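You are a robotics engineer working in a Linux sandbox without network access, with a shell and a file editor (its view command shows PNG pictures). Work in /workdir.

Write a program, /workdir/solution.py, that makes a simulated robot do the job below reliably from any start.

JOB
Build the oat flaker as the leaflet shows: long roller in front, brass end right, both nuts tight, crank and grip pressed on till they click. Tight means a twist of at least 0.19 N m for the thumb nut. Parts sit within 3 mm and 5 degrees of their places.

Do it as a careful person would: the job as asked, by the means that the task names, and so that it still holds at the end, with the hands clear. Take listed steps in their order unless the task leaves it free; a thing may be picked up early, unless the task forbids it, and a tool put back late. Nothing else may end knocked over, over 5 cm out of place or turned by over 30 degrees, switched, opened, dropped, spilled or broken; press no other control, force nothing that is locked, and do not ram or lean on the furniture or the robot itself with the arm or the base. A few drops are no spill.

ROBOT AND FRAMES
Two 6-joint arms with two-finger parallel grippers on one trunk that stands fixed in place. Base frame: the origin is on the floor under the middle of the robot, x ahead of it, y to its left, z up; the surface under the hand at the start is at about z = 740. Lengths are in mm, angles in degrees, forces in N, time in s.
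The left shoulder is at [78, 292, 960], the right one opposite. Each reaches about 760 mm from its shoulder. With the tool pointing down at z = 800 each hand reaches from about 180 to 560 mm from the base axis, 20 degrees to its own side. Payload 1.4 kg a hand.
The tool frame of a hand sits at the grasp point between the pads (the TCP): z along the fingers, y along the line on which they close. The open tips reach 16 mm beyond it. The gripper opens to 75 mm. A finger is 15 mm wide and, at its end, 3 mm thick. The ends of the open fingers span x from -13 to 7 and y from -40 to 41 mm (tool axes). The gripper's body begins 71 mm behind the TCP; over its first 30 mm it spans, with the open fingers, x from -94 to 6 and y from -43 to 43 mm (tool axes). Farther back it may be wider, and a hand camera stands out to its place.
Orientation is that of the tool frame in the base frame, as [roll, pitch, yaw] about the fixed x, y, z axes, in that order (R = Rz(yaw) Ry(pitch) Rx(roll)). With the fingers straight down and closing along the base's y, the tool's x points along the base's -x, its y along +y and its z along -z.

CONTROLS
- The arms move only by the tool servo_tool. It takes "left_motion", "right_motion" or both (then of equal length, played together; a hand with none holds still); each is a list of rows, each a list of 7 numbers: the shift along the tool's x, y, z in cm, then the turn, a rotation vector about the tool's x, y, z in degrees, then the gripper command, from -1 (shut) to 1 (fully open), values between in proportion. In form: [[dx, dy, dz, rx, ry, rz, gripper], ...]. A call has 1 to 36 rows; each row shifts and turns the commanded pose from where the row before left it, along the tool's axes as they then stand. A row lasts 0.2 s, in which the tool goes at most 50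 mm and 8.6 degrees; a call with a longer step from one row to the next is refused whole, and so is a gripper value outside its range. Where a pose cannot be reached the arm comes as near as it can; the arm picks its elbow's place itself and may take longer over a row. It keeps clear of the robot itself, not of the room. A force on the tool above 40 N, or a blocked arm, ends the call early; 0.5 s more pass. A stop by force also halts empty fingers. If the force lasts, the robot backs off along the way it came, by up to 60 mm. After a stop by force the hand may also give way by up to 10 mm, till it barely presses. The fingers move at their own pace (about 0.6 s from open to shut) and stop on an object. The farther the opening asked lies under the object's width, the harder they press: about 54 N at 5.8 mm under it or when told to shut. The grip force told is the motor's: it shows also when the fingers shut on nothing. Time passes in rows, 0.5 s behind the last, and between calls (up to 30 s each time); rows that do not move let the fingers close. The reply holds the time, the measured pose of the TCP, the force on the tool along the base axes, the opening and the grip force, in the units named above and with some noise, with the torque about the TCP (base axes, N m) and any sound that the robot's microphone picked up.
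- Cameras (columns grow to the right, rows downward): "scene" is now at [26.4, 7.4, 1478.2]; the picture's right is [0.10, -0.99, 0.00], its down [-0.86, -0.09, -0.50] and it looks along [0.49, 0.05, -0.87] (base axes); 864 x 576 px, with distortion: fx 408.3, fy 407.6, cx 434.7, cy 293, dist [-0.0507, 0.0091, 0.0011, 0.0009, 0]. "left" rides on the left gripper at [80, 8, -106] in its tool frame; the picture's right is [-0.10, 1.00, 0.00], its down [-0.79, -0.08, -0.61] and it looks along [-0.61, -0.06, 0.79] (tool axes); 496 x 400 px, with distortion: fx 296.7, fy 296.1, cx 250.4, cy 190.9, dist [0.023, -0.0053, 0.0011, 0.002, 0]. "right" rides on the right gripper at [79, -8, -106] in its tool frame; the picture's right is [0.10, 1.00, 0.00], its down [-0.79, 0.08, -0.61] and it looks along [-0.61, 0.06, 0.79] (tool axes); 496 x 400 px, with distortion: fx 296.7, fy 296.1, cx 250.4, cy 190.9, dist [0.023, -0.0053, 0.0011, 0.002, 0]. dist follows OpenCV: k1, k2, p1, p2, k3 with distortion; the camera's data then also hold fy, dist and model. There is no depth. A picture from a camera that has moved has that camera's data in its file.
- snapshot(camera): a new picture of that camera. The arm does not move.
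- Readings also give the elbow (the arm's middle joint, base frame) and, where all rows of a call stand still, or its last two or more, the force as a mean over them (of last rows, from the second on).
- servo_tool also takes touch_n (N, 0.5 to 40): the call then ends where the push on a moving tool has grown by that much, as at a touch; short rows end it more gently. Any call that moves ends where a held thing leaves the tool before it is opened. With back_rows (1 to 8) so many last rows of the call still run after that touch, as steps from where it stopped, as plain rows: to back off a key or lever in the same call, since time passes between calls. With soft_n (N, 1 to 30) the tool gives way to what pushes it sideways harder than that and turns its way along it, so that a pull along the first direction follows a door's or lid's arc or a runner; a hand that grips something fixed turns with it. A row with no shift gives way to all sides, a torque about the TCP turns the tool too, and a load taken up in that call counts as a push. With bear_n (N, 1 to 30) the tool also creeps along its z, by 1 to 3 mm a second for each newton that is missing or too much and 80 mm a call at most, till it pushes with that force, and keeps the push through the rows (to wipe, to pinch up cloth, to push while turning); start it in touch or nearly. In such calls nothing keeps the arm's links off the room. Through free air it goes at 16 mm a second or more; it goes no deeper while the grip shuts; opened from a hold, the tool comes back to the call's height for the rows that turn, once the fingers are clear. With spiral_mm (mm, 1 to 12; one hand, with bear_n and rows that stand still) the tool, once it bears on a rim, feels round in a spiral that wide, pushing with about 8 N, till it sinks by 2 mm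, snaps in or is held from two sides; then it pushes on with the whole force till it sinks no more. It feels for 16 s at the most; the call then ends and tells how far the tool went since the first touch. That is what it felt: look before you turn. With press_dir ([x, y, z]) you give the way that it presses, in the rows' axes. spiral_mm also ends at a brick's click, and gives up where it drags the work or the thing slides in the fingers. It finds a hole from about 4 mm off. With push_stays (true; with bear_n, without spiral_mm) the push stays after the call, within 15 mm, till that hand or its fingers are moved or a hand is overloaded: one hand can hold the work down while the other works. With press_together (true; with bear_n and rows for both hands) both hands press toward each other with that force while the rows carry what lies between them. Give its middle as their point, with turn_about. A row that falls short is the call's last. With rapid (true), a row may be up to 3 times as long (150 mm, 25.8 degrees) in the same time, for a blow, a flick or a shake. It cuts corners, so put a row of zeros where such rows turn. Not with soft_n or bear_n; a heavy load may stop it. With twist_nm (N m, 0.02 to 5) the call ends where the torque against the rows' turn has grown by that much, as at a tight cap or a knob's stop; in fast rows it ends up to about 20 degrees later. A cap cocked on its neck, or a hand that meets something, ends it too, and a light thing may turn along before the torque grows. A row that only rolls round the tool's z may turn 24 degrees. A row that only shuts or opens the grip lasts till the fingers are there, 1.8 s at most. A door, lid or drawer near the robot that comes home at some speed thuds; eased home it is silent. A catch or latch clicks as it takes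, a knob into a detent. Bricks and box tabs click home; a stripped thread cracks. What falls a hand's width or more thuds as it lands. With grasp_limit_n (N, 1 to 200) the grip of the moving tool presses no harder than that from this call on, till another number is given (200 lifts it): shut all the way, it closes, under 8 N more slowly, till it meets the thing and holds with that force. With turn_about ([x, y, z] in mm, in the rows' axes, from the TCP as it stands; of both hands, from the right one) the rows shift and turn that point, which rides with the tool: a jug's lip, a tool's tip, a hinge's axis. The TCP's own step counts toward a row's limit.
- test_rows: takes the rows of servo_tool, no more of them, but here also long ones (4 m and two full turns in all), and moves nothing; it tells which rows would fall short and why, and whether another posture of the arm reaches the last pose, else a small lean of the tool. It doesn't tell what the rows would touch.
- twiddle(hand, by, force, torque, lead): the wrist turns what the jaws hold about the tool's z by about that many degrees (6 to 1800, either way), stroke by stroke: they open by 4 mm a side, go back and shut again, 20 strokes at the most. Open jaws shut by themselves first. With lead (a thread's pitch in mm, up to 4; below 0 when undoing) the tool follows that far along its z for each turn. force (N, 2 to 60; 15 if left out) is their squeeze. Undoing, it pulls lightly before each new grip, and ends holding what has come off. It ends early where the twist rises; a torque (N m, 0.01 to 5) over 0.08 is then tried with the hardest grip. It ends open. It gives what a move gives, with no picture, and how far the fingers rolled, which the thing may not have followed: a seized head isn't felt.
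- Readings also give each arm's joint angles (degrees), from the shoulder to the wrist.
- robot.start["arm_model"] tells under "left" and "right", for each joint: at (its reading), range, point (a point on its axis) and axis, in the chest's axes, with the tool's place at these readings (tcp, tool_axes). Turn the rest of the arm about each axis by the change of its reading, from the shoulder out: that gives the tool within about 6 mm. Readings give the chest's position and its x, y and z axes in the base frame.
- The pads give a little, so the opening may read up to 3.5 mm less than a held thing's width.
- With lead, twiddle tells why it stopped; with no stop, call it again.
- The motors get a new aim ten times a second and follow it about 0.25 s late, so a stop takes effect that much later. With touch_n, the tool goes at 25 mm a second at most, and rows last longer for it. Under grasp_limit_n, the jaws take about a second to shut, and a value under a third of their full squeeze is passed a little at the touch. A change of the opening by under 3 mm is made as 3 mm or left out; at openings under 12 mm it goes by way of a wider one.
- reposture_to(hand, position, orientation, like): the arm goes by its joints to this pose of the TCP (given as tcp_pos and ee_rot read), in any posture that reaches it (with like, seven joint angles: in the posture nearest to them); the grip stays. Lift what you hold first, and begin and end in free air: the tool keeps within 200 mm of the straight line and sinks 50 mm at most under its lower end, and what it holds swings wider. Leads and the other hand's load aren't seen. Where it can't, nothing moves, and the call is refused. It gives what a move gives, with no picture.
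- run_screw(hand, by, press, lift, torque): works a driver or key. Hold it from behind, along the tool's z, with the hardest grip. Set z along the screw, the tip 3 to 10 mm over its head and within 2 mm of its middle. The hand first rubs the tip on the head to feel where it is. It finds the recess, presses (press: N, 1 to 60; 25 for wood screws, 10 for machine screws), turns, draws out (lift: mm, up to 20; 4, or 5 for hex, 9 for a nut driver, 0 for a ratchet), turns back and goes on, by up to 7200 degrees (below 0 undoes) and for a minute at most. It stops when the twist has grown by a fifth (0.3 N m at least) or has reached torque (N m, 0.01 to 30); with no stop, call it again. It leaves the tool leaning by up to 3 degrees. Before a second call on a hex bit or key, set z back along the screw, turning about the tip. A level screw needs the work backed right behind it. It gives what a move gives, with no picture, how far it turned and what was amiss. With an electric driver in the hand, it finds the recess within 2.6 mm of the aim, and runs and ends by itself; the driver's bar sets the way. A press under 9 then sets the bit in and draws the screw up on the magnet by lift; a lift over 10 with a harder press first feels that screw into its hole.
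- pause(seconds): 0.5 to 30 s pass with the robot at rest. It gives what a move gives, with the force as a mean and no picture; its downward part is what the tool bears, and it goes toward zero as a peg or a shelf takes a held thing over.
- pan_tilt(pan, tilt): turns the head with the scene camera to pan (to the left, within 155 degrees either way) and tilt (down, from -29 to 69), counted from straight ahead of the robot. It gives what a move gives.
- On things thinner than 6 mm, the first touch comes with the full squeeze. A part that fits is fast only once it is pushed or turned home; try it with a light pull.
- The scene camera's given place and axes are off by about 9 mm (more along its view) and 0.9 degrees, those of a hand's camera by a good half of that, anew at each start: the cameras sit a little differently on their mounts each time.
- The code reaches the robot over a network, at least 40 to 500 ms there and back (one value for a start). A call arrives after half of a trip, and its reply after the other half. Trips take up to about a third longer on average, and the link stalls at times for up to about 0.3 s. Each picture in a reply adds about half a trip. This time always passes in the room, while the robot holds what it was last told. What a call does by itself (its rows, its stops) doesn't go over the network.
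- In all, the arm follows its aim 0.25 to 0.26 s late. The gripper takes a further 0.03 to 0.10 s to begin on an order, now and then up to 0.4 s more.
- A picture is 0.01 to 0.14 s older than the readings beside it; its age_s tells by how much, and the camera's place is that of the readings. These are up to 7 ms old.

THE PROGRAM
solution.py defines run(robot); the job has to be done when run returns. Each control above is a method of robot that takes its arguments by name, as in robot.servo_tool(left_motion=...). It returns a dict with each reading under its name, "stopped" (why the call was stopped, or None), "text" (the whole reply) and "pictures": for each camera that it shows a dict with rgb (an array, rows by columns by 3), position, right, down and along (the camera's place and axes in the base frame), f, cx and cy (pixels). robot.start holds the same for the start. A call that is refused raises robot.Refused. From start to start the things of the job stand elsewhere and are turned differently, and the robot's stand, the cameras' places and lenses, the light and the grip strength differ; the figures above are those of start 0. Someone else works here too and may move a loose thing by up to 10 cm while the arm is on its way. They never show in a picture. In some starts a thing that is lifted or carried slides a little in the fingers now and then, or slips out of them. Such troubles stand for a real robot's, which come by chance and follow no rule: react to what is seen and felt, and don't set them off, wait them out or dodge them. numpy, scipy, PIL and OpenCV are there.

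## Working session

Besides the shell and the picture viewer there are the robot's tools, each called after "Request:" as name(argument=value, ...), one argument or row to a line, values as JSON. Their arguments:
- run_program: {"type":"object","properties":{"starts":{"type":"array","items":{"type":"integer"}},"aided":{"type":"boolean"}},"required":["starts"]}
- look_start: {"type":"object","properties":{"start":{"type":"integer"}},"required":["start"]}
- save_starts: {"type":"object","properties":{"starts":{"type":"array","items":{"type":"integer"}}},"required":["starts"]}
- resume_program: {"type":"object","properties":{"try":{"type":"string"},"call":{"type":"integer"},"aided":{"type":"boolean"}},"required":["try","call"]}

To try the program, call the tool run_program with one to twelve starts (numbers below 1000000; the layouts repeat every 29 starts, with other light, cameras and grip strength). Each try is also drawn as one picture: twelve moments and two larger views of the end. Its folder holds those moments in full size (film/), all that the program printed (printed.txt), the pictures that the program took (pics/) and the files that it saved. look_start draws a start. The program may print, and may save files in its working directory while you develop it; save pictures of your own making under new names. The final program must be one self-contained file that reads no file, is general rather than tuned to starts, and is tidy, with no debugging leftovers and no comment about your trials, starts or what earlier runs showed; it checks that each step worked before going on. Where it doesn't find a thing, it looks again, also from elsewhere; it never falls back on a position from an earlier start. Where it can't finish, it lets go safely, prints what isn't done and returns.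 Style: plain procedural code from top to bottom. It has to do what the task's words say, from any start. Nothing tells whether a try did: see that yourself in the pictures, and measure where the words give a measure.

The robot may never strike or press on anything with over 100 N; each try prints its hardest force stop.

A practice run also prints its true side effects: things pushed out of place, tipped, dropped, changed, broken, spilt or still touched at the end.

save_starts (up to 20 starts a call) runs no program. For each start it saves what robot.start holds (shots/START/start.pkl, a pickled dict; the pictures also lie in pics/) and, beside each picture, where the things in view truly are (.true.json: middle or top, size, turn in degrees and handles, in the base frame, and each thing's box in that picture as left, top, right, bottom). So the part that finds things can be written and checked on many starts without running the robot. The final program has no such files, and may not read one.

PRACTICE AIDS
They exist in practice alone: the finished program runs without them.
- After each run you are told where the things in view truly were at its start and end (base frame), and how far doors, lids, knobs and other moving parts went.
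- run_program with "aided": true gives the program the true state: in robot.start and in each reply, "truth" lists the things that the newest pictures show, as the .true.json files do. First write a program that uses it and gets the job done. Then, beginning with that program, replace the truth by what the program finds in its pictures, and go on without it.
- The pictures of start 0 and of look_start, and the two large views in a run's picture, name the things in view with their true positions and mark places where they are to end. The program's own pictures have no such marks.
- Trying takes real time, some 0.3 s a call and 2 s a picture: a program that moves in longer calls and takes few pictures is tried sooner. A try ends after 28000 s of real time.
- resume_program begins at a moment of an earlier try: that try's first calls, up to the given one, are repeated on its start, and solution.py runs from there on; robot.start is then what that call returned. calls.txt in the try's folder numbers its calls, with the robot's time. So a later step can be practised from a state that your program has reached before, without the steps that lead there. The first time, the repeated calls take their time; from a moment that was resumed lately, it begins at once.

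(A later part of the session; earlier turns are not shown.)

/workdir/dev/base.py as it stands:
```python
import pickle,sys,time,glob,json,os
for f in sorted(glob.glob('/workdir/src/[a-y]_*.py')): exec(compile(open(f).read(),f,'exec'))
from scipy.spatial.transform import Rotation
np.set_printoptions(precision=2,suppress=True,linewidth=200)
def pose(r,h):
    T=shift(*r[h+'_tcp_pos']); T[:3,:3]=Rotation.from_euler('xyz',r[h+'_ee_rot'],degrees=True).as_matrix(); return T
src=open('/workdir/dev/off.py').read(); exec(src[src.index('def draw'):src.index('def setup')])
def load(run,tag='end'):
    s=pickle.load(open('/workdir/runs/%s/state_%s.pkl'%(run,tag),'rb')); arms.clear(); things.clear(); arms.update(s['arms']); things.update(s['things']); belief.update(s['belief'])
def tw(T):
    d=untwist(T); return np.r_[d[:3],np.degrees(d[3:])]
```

```bash
cd /workdir; export OMP_NUM_THREADS=1 OPENBLAS_NUM_THREADS=1; awk '$1>=895 && $1<=925' runs/026_start148/log.txt | grep -E "track (grip|crank)|lead|slide_on  ->" | sed -E 's/ +/ /g' | cut -c1-135; cat dev/ov.py | head -30
```

```text
 897 2166 track grip True m0.54/q0.69/L253/s1 m0.53/q0.69/L252/s5 moved [ 0.2 -0.1 0.5 -0. 0.2 0.2]
 899 2172 track grip True m0.79/q0.79/L213/s0 m0.77/q0.79/L212/s5 moved [-0. -0. 0.3 -0. 0.2 -0. ]
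 899 2172 track crank True m0.66/q0.66/L425/s1 m0.67/q0.67/L425/s1 moved [ 0.3 -0.1 0.1 0.2 -0.1 -0.2]
 902 2178 track grip True m0.81/q0.81/L204/s0 m0.81/q0.82/L195/s5 moved [ 0. -0. 0.1 -0. -0. 0.1]
 902 2178 track crank True m0.51/q0.51/L544/s1 m0.50/q0.50/L545/s1 moved [-0.1 0. -0.2 0. -0.1 -0.1]
 903 2182 lead <grip> 21..13 -> off [17.4 0.9 -0.3] rot [-0.3 0.1 -0.5] F [-1. -2. 1.] 
 904 2186 lead <grip> 16*20 3.5 1.8 0.0 2 -> off [17. -1. -1.4] rot [-0. 0.2 -0. ] F [-1. -1. 1.] 
 905 2191 lead <grip> 16*20 3.5 2.4 0.0 2 -> off [17. -0.4 1.8] rot [ 0.2 0.1 -0.1] F [ 1. -4. 0.] 
 907 2192 track grip True m0.81/q0.81/L254/s1 m0.81/q0.83/L199/s5 moved [-0. -0. 0.1 -0. -0. 0. ]
 907 2192 track crank True m0.57/q0.57/L531/s1 m0.60/q0.60/L535/s1 moved [-0. 0. -0.1 -0.1 0. 0. ]
 907 2192 slide_on -> False off [19.3 0.6 1.5] rot [ 0.2 -0.1 -0.4] F [-4. -0. 3.] 
 908 2194 lead <grip> 21..27 -> off [28.2 -0.9 -2.9] rot [-0.3 -0.3 -0.3] F [-4. 1. 1.] 
 910 2197 track grip True m0.80/q0.80/L212/s0 m0.82/q0.83/L191/s4 moved [ 0. -0. -0.1 -0. -0. 0. ]
 910 2197 track crank True m0.61/q0.61/L575/s0 m0.61/q0.61/L574/s0 moved [-0.1 0. -0.1 -0.1 -0. 0. ]
 912 2201 track grip True m0.76/q0.76/L253/s1 m0.77/q0.78/L195/s4 moved [-0. -0. 0.1 -0. -0. 0. ]
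 912 2201 track crank True m0.56/q0.56/L532/s0 m0.57/q0.57/L520/s1 moved [-0.2 -0. -0.1 0.1 -0. -0. ]
 913 2204 lead <grip> 22..13 -> off [17.1 2.8 -1.2] rot [-0.3 -0.1 -0.8] F [ 2. -3. 0.] 
 914 2209 lead <grip> 16*20 3.5 1.8 0.0 2 -> off [17.1 -1.2 -1.7] rot [-0.7 -0.4 0.1] F [-0. -4. 1.] 
 915 2214 lead <grip> 16*20 3.5 2.4 0.0 2 -> off [17.3 -0.6 -1.2] rot [-0.1 -0.3 -0.3] F [ 4. -4. -3.] 
 917 2215 track grip True m0.74/q0.74/L253/s0 m0.77/q0.78/L186/s4 moved [ 0. -0. -0.1 -0. -0. 0. ]
 917 2215 track crank True m0.62/q0.62/L559/s2 m0.64/q0.64/L558/s2 moved [-0. -0.1 -0.1 0.8 0. 0. ]
 917 2215 slide_on -> False off [19.7 -0.5 -1.7] rot [-1.5 -0.6 -0.5] F [-1. 0. -0.] 
 918 2217 lead <grip> 22..28 -> off [26.5 -0.5 -2.2] rot [-0.1 -0.7 -0.1] F [-0. -0. 0.] 
 920 2220 track grip True m0.76/q0.76/L212/s0 m0.77/q0.79/L198/s4 moved [ 0. 0. -0.1 -0. 0.1 -0. ]
 920 2220 track crank True m0.58/q0.58/L560/s1 m0.60/q0.60/L559/s1 moved [-0. 0. -0. -0.5 0.1 0. ]
 922 2223 track grip True m0.80/q0.80/L212/s0 m0.82/q0.83/L190/s4 moved [-0. -0. -0. -0. 0.1 0. ]
 922 2223 track crank True m0.59/q0.59/L571/s1 m0.60/q0.60/L571/s1 moved [-0.1 0. -0.1 -0.1 0. 0.1]
 923 2227 lead <grip> 21..13 -> off [17.7 2.6 -0.9] rot [-0.3 -0.1 -0.9] F [ 0. -4. 0.] 
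 924 2231 lead <grip> 17*20 3.5 1.8 0.0 2 -> off [17.5 -0.8 -1. ] rot [ 0. -0.4 -0.2] F [ 2. -4. -0.] 
 925 2236 lead <grip> 17*20 3.5 2.4 0.0 2 -> off [17.8 -3.7 -3.1] rot [-0.2 -0.4 -0. ] F [-5. -4. 2.] 
# ov.py RUN cols size call[:focus[:pad]] ... -> /tmp/m.png  (overlay of the belief after each look)
exec(open('/workdir/dev/base.py').read())
def records(f):
    out=[]
    with open(f,'rb') as h:
        while True:
            try: out.append(pickle.load(h))
            except Exception: return out
def picture_of(run,rec):
    fs=sorted((x for x in glob.glob('/workdir/runs/%s/pics/*.png'%run) if not os.path.basename(x).startswith('000')),key=lambda x:int(os.path.basename(x).split('_')[0]))
    calls=[int(l.split()[0]) for l in open('/workdir/runs/%s/calls.txt'%run) if 'snapshot' in l]
    f=fs[rec["snap"]-1]
    assert rec['rides'] in f,f
    return new_view(dict(rec['lens'],rgb=cv2.imread(f)[:,:,::-1].copy()))
if __name__=='__main__':
    run=sys.argv[1]; R={r['call']:r for r in records('/workdir/runs/%s/looks.pkl'%run)}; ims=[]
    for a in sys.argv[4:]:
        a=a.split(':'); r=R[min(R,key=lambda c:abs(c-int(a[0])))]; v=picture_of(run,r); h=r['rides']
        cov=[(s,inv(r['mount'])@U) for s,U in own_shades(h,r['width'][h])] if h!='scene' else []
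        items=[(PARTS[k],T) for n,(k,T,p) in r['things'].items()] if 'raw' not in a else []
        im=draw(v,items,3,cov,pad=None)
        if len(a)>1 and a[1] not in('','raw'):
            k,T,_=r['things'][a[1].replace('_',' ')]; c=pixels(v,apply(T,PARTS[k]['mid']))*3; half=int(a[2])*3 if len(a)>2 else 300
            if h!='scene': c=np.array(im.shape[1::-1])-c
            im=cv2.copyMakeBorder(im,1500,1500,1500,1500,cv2.BORDER_CONSTANT)[int(c[1])+1500-half:int(c[1])+1500+half,int(c[0])+1500-half:int(c[0])+1500+half].copy()
        cv2.putText(im,str(r['call']),(5,im.shape[0]//14),0,im.shape[0]/450,(255,0,255),2); ims.append(im)
    sheet(ims,int(sys.argv[2]),int(sys.argv[3]))
```

```bash
cd /workdir && wc -l src/*.py
```

```text
   164 src/a_geom.py
    49 src/b_model.py
    75 src/c_arm.py
   116 src/c_parts.py
   158 src/d_belief.py
   220 src/e_vision.py
   293 src/f_find.py
   273 src/g_move.py
   248 src/h_plan.py
   154 src/i_look.py
   481 src/j_handle.py
   145 src/k_base.py
   308 src/l_job.py
  2684 total
```

```bash
cd /workdir && cat src/j_handle.py
```

```text
# ------------------------------------------------------------------ handling parts

IN_HAND = spread((0.4, 0.1, 0.4), (0.15, 0.7, 0.15))
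SLID = spread((6.5, 0.4, 6.5), (0.6, 6, 0.6))
LANE = hull_of([box((-40, 220), 80, (0, 60))], 8.0)


def track_held(view, name):
    """Fits a part in the fingers, where it may have slid down."""
    local, down = things[name]["local"], where(things[name]["parent"])[2, :3] * (-1, 0, -1)
    return track(view, name, name, IN_HAND, inv(local), (shift(*14 * down) @ local, SLID))


def is_in_place(robot, hand, name):
    """Looks at a part with a hand's camera. If it is not where it was believed to be, looks for it round there."""
    view, root, point = look(robot, hand), root_of(name), middle_of(name)
    confirm(view, [other for other in near(point, 110) if root_of(other) != root])
    if track_loose(view, root) or shown(view, name) < 70 or things[name]["vouched"] or things[name]["parent"] in HANDS:
        return not turn_about(view, name, 0.25)
    if len(members_of(root)) > 1:
        track_loose(look_at(robot, hand, point, 300), root, 8)
    elif not search(view, name, point, 130) and not search(look_at(robot, hand, point, 300), name, point, 150):
        belief["phantoms"].append((things[name]["kind"], where(name)))
        lose(name)
    things[name]["vouched"] = things[name]["found"] and np.linalg.norm(middle_of(name) - point) < 3
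    return False


def check_place(robot, hand, name):
    if not is_in_place(robot, hand, name):
        raise Mishap("the %s was not where it had been seen" % name)


def examine(robot, name):
    """Looks at a loose part from close by, along its axis, to tell how it lies and which way round."""
    thing, point = things[name], middle_of(name)
    shape, hand = PARTS[thing["kind"]], nearest_hand(point)
    spin = shape["spin"] or 0
    axis, length = where(name)[:3, spin], shape["high"][spin]
    aside = (heading(axis) - heading(point - shoulder(hand)[:3, 3]) + 90) % 180 - 90
    park(robot, OTHER[hand])
    view = look_at(robot, hand, point, 150 + 1.5 * shape["radius"], np.clip(aside, -60, 60) * (abs(axis[2]) < 0.5))
    confirm(view, [other for other in near(point, 110) if other != name])
    thing["fell"], level = True, apply(where(name), shape["points"])[:, 2].min() - TABLE
    if not search(view, name, point, 35, level=level * (level > 14)):
        check_place(robot, hand, name)
    T, reverse = inv(camera_of(view)) @ where(name), where(name) @ shift(*2 * shape["mid"]) @ turn(1, 180)
    if thing["kind"] == "bearing":
        find_among(view, name, None, [where(name), reverse], spread(1, 1))
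    if thing["kind"] in ("grip", "nut"):
        end = length * (inv(T)[spin, 3] > length / 2)
        bore, rim = (np.mean([look_up(view["rgb"][None], 0, pixels(view, apply(T, ring(spin, (0, 0), radius, end)))) for radius in radii])
                     for radii in ((0.7, 1.5, 2.3), (6, 7, 8)))
        log("BORE end", end, "ratio %.2f" % (bore / rim), "eye", inv(T)[:3, 3])
        if (bore < 0.45 * rim) == (end > 0):
            regauge(name, reverse)
    thing["examined"] = True


def outside(hold, T):
    """The pose on a hold's way out from the tool pose T at which the open hand is well clear."""
    hand, world = hold["hand"], surroundings(hold["hand"])
    poses = [shift(*hold["way"] * share) @ T for share in (1.0, 1.5, 2.0, 2.5)]
    rooms = [room(robot_shapes(hand, U, hold["opening"]), world, 15) if slack(hand, U) > 0 else -1 for U in poses]
    return poses[np.argmax(np.array(rooms) - 1.5 * np.arange(4) - 99 * (np.minimum.accumulate(rooms) < 2))]


def reach_for(robot, name, hold, grasp):
    """Brings the open fingers round a part; `grasp` is the tool's pose in the part's frame."""
    hand = hold["hand"]
    if not arms[OTHER[hand]]["holds"]:
        park(robot, OTHER[hand])
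    travel(robot, hand, outside(hold, where(name) @ grasp), hold["opening"])
    arms[hand]["hold"] = hold
    for share in (0.55, 0.0):
        check_place(robot, hand, name)
        T = where(name) @ grasp
        if slack(hand, T) < -2 or room(robot_shapes(hand, T, hold["opening"]), surroundings(hand), 0, TABLE - 1) < -0.5:
            raise Mishap("the %s has to be taken another way" % name)
        settle(robot, hand, shift(*hold["way"] * share) @ T, 3.0 if share else 1.3, 2.0 if share else 1.0)


def draw_back(robot, hold):
    """Opens a hand where it is and draws it back."""
    hand = hold["hand"]
    arms[hand].update(holds=None, span=0.0, exit=outside(hold, where(hand)))
    set_opening(robot, hand, hold["opening"])
    glide(robot, hand, arms[hand]["exit"], 10)
    note_trail(hand)


def note_miss(name, grasp):
    """After a grasp has failed, like ones are shunned. A part that is missed twice running has to be looked for anew."""
    thing, shape = things[name], PARTS[things[name]["kind"]]
    shape["grasps"]["cost"] += [0.8 * (distance < 12 and angle < 35) for distance, angle in (gap(T, grasp) for T in shape["grasps"]["pose"])]
    loosen(name, 8 * ON_TABLE, upright(where(name), shape["centre"]))
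    if thing["missed"] and thing["parent"] not in HANDS:
        lose(name)
    thing["missed"] = not thing["missed"]


def take(robot, name, hold, out, giver=None):
    """Grasps a part and draws it out of its place, or has the other hand give up its hold on it."""
    hand, shape = hold["hand"], PARTS[things[name]["kind"]]
    arm, (grasp, width, fault) = arms[hand], (grasps_of(shape)[key][hold["g"]] for key in ("pose", "width", "fault"))
    regauge(name, nearest_alike(shape, where(name), hold["pose"]))
    reach_for(robot, name, hold, grasp)
    set_opening(robot, hand, 0)
    things[name]["vouched"] = False
    if arm["width"] < 0.3 or fault < LOOSE and not width - 4.5 < arm["width"] < width + 2.5:
        note_miss(name, grasp)
        raise Mishap("the fingers missed the %s" % name)
    things[name]["missed"] = False
    attach(name, hand)
    if fault < LOOSE:
        loosen(name, spread((0.5, 3, 0.5), (3, 1.0, 3)), inv(things[name]["local"]))
        expect(name, inv(grasp), spread((30, 0.25, 30), (0.6, 45, 0.6)), inv(things[name]["local"]))
    else:
        loosen(name, spread(2, 10), inv(things[name]["local"]))
    arm.update(holds=name, span=width if fault < LOOSE else arm["width"], exit=shift(*out) @ where(hand))
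    if giver:
        draw_back(robot, giver)
        park(robot, giver["hand"])
    for _ in range(2):
        if gap(where(hand), arm["exit"])[0] > 6:
            glide(robot, hand, arm["exit"], 8)
            note_trail(hand)
    track_held(look(robot, hand), name)


def set_down(robot, name, hold):
    """Puts the part that a hand holds on the table."""
    hand, shape = hold["hand"], PARTS[things[name]["kind"]]

    def tool(height):
        return shift(z=height) @ hold["pose"] @ inv(things[name]["local"])

    travel(robot, hand, tool(25))
    view = look(robot, hand)
    track_held(view, name)
    confirm(view, near(hold["pose"][:3, 3], 130))
    settle(robot, hand, tool(20), 3.0, 2.0)
    glide(robot, hand, tool(-5), 4)
    offset = apply(where(name), shape["centre"]) - apply(hold["pose"], shape["centre"])
    lay(name, shift(*offset[:2]) @ hold.get("lands", hold["pose"]), 2.0, 3.0)
    things[name].update(fell=True, examined=things[name]["examined"] or not things[name]["fell"] and things[name]["kind"] != "grip")
    draw_back(robot, hold)
    is_in_place(robot, hand, name)


def way_out(name):
    """How a part is first lifted or drawn out."""
    thing = things[name]
    if thing["parent"]:
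        way, free_at = thing["out"]
        return way * max((free_at - where(name)[:3, 3]) @ way, 20)
    return Z * (45 if thing["kind"] in ("long", "short") else 25)


def hand_over(robot, name, finals):
    """Gets a part into one of the final holds by way of the other hand. Returns that hold, or None if there is no such way."""
    start = stance(name, where(name), way_out(name))
    holds = meeting(name, start, finals)
    if not holds:
        return None
    first, giver, taker, final = holds
    take(robot, name, first, start["out"])
    for move in (travel, settle):
        move(robot, giver["hand"], giver["pose"] @ inv(things[name]["local"]))
        if not track_held(look(robot, giver["hand"]), name):
            loosen(name, 4 * IN_HAND, inv(things[name]["local"]))
    take(robot, name, taker, 0 * Z, giver)
    return final


def move_aside(robot, names, finals=(), turn_over=False):
    """Puts the first of these parts that can be moved down elsewhere. Returns whether there was one."""
    for name in names:
        start = stance(name, where(name), way_out(name))
        holds = stopover(name, start, finals, turn_over)
        if holds:
            take(robot, name, holds[0], start["out"])
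            set_down(robot, name, holds[1])
            return True
    return False


def in_the_way(shape, poses, berth):
    return [name for name in loose_things() if name not in ("base", "leaflet")
            and min(clearance(shape, T, PARTS[things[name]["kind"]], where(name), berth) for T in poses) < berth]


def clear(robot, shape, T, but):
    """Keeps a room free from now on, and moves all loose parts but one out of it. Returns how many were moved."""
    belief["reserved"].append((shape, T))
    return sum(move_aside(robot, [name]) for name in in_the_way(shape, [T], 1) if name not in (but, *FIXTURES))


def uncover(robot, name):
    """Clears a lane from a part toward the nearer shoulder. Returns whether anything was moved."""
    point = middle_of(name)
    moved = clear(robot, LANE, shift(*point[:2], TABLE) @ turn(2, heading(shoulder(nearest_hand(point))[:3, 3] - point)), name)
    belief["reserved"].pop()
    return moved > 0


def put_away(robot, hand):
    """Puts down what a hand holds, wherever that can be done with the grasp that it has."""
    name, g = arms[hand]["holds"], arms[hand]["hold"]["g"]
    shape = PARTS[things[name]["kind"]]
    poses, crowding = spare_poses(name)
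    for k, in ranked(hold_costs(shape, poses, [arms[hand]["hold"]]) + crowding, 60):
        hold = is_free(name, poses[k]) and checked_hold(stance(name, poses[k]), HANDS.index(hand), g)
        if hold:
            return set_down(robot, name, hold)
    raise Mishap("there is no room to put the %s down" % name)


def recover(robot):
    """Takes both hands out of the work and empties them."""
    for hand in HANDS[::-1]:
        arm = arms[hand]
        if not arm["holds"] and arm["opening"] < 5:
            set_opening(robot, hand, arm["hold"]["opening"])
        goal, arm["exit"] = arm["exit"], None
        if goal is not None and gap(where(hand), goal)[0] > 8:
            glide(robot, hand, goal, 6)
    for hand, arm in arms.items():
        if arm["holds"]:
            park(robot, OTHER[hand])
            put_away(robot, hand)


def spare(kind):
    """The parts of a kind that are still to be placed; one that is partly in its place comes before all others."""
    names = [name for name, thing in things.items() if thing["kind"] == kind and thing["found"] and not thing["placed"]]
    if not names:
        raise Mishap("no %s is to be seen" % kind)
    return [name for name in names if things[name]["parent"]] or names


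def fetch(robot, kind, pose, out, **wishes):
    """Takes a part of a kind so that it can be brought to a pose. Returns its name and the hold at that pose.

    A hold in which the hand's camera looks past the work is only taken where no other can be had."""
    sighted = True
    for _ in range(10):
        names = sorted(spare(kind), key=lambda name: np.linalg.norm(middle_of(name) - pose[:3, 3]))
        unsure = [name for name in names if not things[name]["examined"] and not things[name]["parent"]]
        for name in names:
            if name in unsure and (things[name]["fell"] or kind == "grip"):
                examine(robot, name)
            start, end = stance(name, where(name), way_out(name)), stance(name, pose, out, fine=True, sighted=sighted, **wishes)
            holds = common_grasp(start, end)
            if holds:
                take(robot, name, holds[0], start["out"])
                return name, holds[1]
        finals, unsure = varied_holds(end), [name for name in unsure if not things[name]["examined"]]
        if finals and move_aside(robot, names, finals):
            continue
        if unsure:
            examine(robot, unsure[0])
            continue
        hold = hand_over(robot, names[0], finals)
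        if hold:
            return names[0], hold
        sighted = not sighted
        if sighted and not (move_aside(robot, names, turn_over=True) or uncover(robot, names[0]) or move_aside(robot, names)):
            break
    raise Mishap("no %s can be held as needed" % kind)


# ------------------------------------------------------------------ fitting parts together

PLAY = dict(long=spread((0.5, 0.05, 0.05), 0.05), crank=spread((0.5, 0.05, 0.05), (2, 0.1, 0.1)))


def fetch_for(robot, kind, host, seat, gates, out=Z, home=1.2, **wishes):
    """Takes a part for a seat on a host. Returns how it has to be fitted there.

    `out` leads away from the seat. The gates are the heights over it of the rims that the part has to be lined up with.
    Under the height `home` the part is in. It may stray from its way by `leeway`, and is pushed with `push` where it catches."""
    name, hold = fetch(robot, kind, where(host) @ seat, where(host)[:3, :3] @ out * (gates[0] + 22), **wishes)
    return dict(name=name, hand=hold["hand"], hold=hold, host=host, local=seat @ hold["like"], out=out, gates=gates, home=home,
                leeway=5.0, push=3.5)


def tool_over(fit, height):
    return where(fit["host"]) @ shift(*fit["out"] * height) @ fit["local"] @ inv(things[fit["name"]]["local"])


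def offset_of(fit):
    return apply(inv(where(fit["host"])), where(fit["name"])[:3, 3]) - fit["local"][:3, 3]


def height_of(fit):
    return offset_of(fit) @ fit["out"]


def is_astray(fit):
    """Whether a part has gone beside its way."""
    return np.linalg.norm(np.cross(offset_of(fit), fit["out"])) > fit["leeway"]


def inward(fit):
    return -where(fit["host"])[:3, :3] @ fit["out"]


def inspect(robot, fit):
    """Looks at a held part and at the work, with the other hand's camera too if the hand's own does not show both well.
    Returns whether the part was seen."""
    hand, name = fit["hand"], fit["name"]
    view = look(robot, hand)
    held, work = track_held(view, name), track_loose(view, "base")
    if fit["host"] in PLAY:
        track(view, fit["host"], fit["host"], PLAY[fit["host"]], EYE)
    if not (held and work and sum(shown(view, member) for member in members_of("base")) > 230):
        view = look_at(robot, OTHER[hand], where(name)[:3, 3], 250)
        track_loose(view, "base")
        held |= track_held(view, name)
        park(robot, OTHER[hand])
    return held


def lead(robot, fit, heights, push=0.0, aside=0.0, rock=0.0, swivel=0.0):
    """Aims the part at these heights over its seat, one a row, with a push behind it.

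    So that it finds its fit, it is meanwhile stirred with a fading force, and rocked and swivelled by some degrees."""
    hand, way = fit["hand"], inward(fit)
    axes = frame(where(fit["name"])[:3, 3], np.cross(way, X if abs(way[0]) < 0.7 else Y), way)
    phases, rows = dice.uniform(0, 2 * np.pi, 7), []
    for k, height in enumerate(heights):
        wave = np.sin(2 * np.pi * k / np.array([6.1, 4.6, 8.3, 6.9, 9.7, 5.3, 4.0]) + phases) * (k < len(heights) - 1)
        start = min(1, (k + 1) / 3)
        stir = start * (1 - 0.5 * k / len(heights)) * wave[:5] * (aside, aside, rock, rock, swivel)
        T = axes @ twist(spread(0, stir[2:])) @ inv(axes) @ tool_over(fit, height)
        force = axes[:3, :3] @ (*stir[:2], start * push)
        rows.append(bearing_on(hand, T, axes[:3, 3], force) + 1.3 * FRICTION * np.r_[wave[[5, 6, 6]], 0, 0, 0])
    play_joints(robot, {hand: rows})


def line_up(robot, fit, height):
    """Holds the part still, by sight, straight before its seat."""
    hand = fit["hand"]
    for _ in range(4):
        settle(robot, hand, tool_over(fit, height), tries=1)
        inspect(robot, fit)
        off = untwist(inv(where(fit["name"])) @ where(fit["host"]) @ shift(*fit["out"] * height_of(fit)) @ fit["local"])
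        if np.linalg.norm(off[:3]) < 1.1 and np.degrees(np.linalg.norm(off[3:])) < 0.8:
            return


def slide_on(robot, fit):
    """Leads a part on toward its seat, stirring it where it catches. Returns whether it came so far that it can be let go."""
    stalls, lowest = 0, np.inf
    while stalls < 3 and height_of(fit) > fit["home"] and not is_astray(fit):
        before = height_of(fit)
        lowest, gate = min(lowest, before), next((k for k, gate in enumerate(fit["gates"]) if abs(before - gate) < 2.5), None)
        if not stalls:
            goal = max(-2, before - 24, *[gate - 5 for gate in fit["gates"] if gate < before + 2])
            pace = np.clip((before - goal) / 9, 1, 3)
            lead(robot, fit, np.r_[np.arange(before - pace, goal, -pace), goal, goal, goal])
            stalls = int(before - height_of(fit) < max(1.5, min(before - goal - 3, 12)))
            continue
        if gate is None:
            lead(robot, fit, [before - 1] * 16, fit["push"] + 1.5 * (stalls - 1), 1.8, 1.2 * stalls, 1)
        else:
            lead(robot, fit, [before - 1] * 20, fit["push"], 1.2 + 0.6 * stalls, 2.0 * (stalls - 1) * (gate > 0), 2)
        stalls = 0 if lowest - height_of(fit) > 2.2 else stalls + 1
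    relax(robot, fit["hand"])
    inspect(robot, fit)
    return height_of(fit) < max(fit["home"] + 1.3, fit["gates"][-1] - 6) and not is_astray(fit)


def slide_in(robot, fit):
    """Leads a part past its gates to its seat. If it sticks or goes astray, draws it back and tries anew."""
    hand, gate = fit["hand"], fit["gates"][0]
    for _ in range(8):
        if height_of(fit) > gate - 2.5:
            line_up(robot, fit, gate + 4)
        if slide_on(robot, fit):
            return
        if is_astray(fit):
            glide(robot, hand, shift(*inward(fit) * (height_of(fit) - gate - 9)) @ where(hand), 6)
        else:
            lead(robot, fit, height_of(fit) + np.array([2, 4, 6, 8, 8]))
    things[fit["name"]].update(examined=False, fell=True)
    raise Mishap("the %s would not go in" % fit["name"])


def insert(robot, fit):
    """Carries a held part to its seat and sets it in. One that slips out close by is taken to have dropped in."""
    name, hand, gate = fit["name"], fit["hand"], fit["gates"][0]
    travel(robot, hand, tool_over(fit, gate + 22))
    if not inspect(robot, fit):
        raise Mishap("the %s has shifted in the fingers" % name)
    try:
        settle(robot, hand, tool_over(fit, gate + 8), tries=1)
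        slide_in(robot, fit)
    except Mishap:
        if things[name]["found"]:
            raise
        things[name]["found"] = True


def let_go(robot, fit):
    """Leaves a part on its host."""
    things[fit["name"]]["out"] = -inward(fit), where(fit["name"])[:3, 3] + inward(fit) * (height_of(fit) - fit["gates"][0] - 22)
    attach(fit["name"], fit["host"])
    draw_back(robot, fit["hold"])


def find_among(view, name, host, poses, sd, least=0.45):
    """Believes a part to have that one of several poses on a host which fits the picture best; the first is favoured.
    Returns whether it is seen there; if not, the belief stays as it was."""
    before, cov, covers, fits = dict(things[name]), belief["cov"], covers_for(view, name), []
    for k, local in enumerate(poses):
        belief["cov"] = cov.copy()
        put(name, host, local, sd)
        fit = judged(view, name, covers)
        fits.append((fit["trust"] + 0.02 * (k == 0), fit, local, belief["cov"]))
    _, fit, things[name]["local"], belief["cov"] = max(fits, key=lambda found: found[0])
    if fit["trust"] > least:
        take_fit(fit, fit["slope"])
        return True
    things[name].update(before)
    belief["cov"] = cov
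    return False


def find_askew(views, name, host, poses):
    """Believes a part to have the pose, widely round one of these, that fits all pictures best. Returns whether it is seen there."""
    def fits(local, sd):
        put(name, host, local, sd)
        return [judged(view, name, covers_for(view, name)) for view in views]

    found = [inv(where(host)) @ camera_of(view) @ fit["pose"]
             for local in poses for view, fit in zip(views, fits(local, spread(6, 6))) if fit["trust"] > 0.5]
    best = max(found + poses[:1], key=lambda local: sum(fit["trust"] for fit in fits(local, spread(1.5, 1.5))))
    return sum(find_among(view, name, host, [best], spread(1.5, 1.5), 0.5) for view in views) > 1


def views_of(robot, hand, name):
    """Pictures of a part on the work: from where a hand is and then, as long as more are asked for, from round about."""
    point = middle_of(name)
    for eye, aside in ((hand, None), (hand, 0), (OTHER[hand], 0), (hand, 45 * SIDE[hand])):
        if aside is not None:
            park(robot, OTHER[eye])
        view = look(robot, eye) if aside is None else look_at(robot, eye, point, 250, aside)
        track_loose(view, "base", but=name)
        yield view


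def spot_on(robot, hand, name, poses, sd):
    """Finds a part on the base in one of these poses."""
    if not any(find_among(view, name, "base", poses, sd) for view in views_of(robot, hand, name)):
        lose(name)
        raise Mishap("the %s is not where it was left" % name)


def check_seated(robot, hand, name, seat, out):
    """Makes sure by sight that a part that was let go sits in its seat. If it does not, finds how it sits."""
    host, left, views, doubts = things[name]["parent"], things[name]["local"], [], 0
    seat = nearest_alike(PARTS[things[name]["kind"]], seat, left)
    raised = [shift(*out * height) @ seat for height in (0, 3, 6, 12, 20, 28, 36)]
    for view in views_of(robot, hand, name):
        views.append(dict(view, rides="base", mount=inv(where("base")) @ camera_of(view)))
        if find_among(view, name, host, raised[:4] + [left], spread(0.6, 0.7)):
            distance, angle = gap(things[name]["local"], seat)
            if distance < 2.4 and angle < 4:
                expect(name, seat, spread(0.5, 0.5))
                things[name]["placed"] = True
                return
            doubts += 1
            if doubts > 1:
                break
    if not find_askew(views, name, host, [left] + raised):
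        lose(name)
    raise Mishap("the %s does not sit in its place" % name)
```

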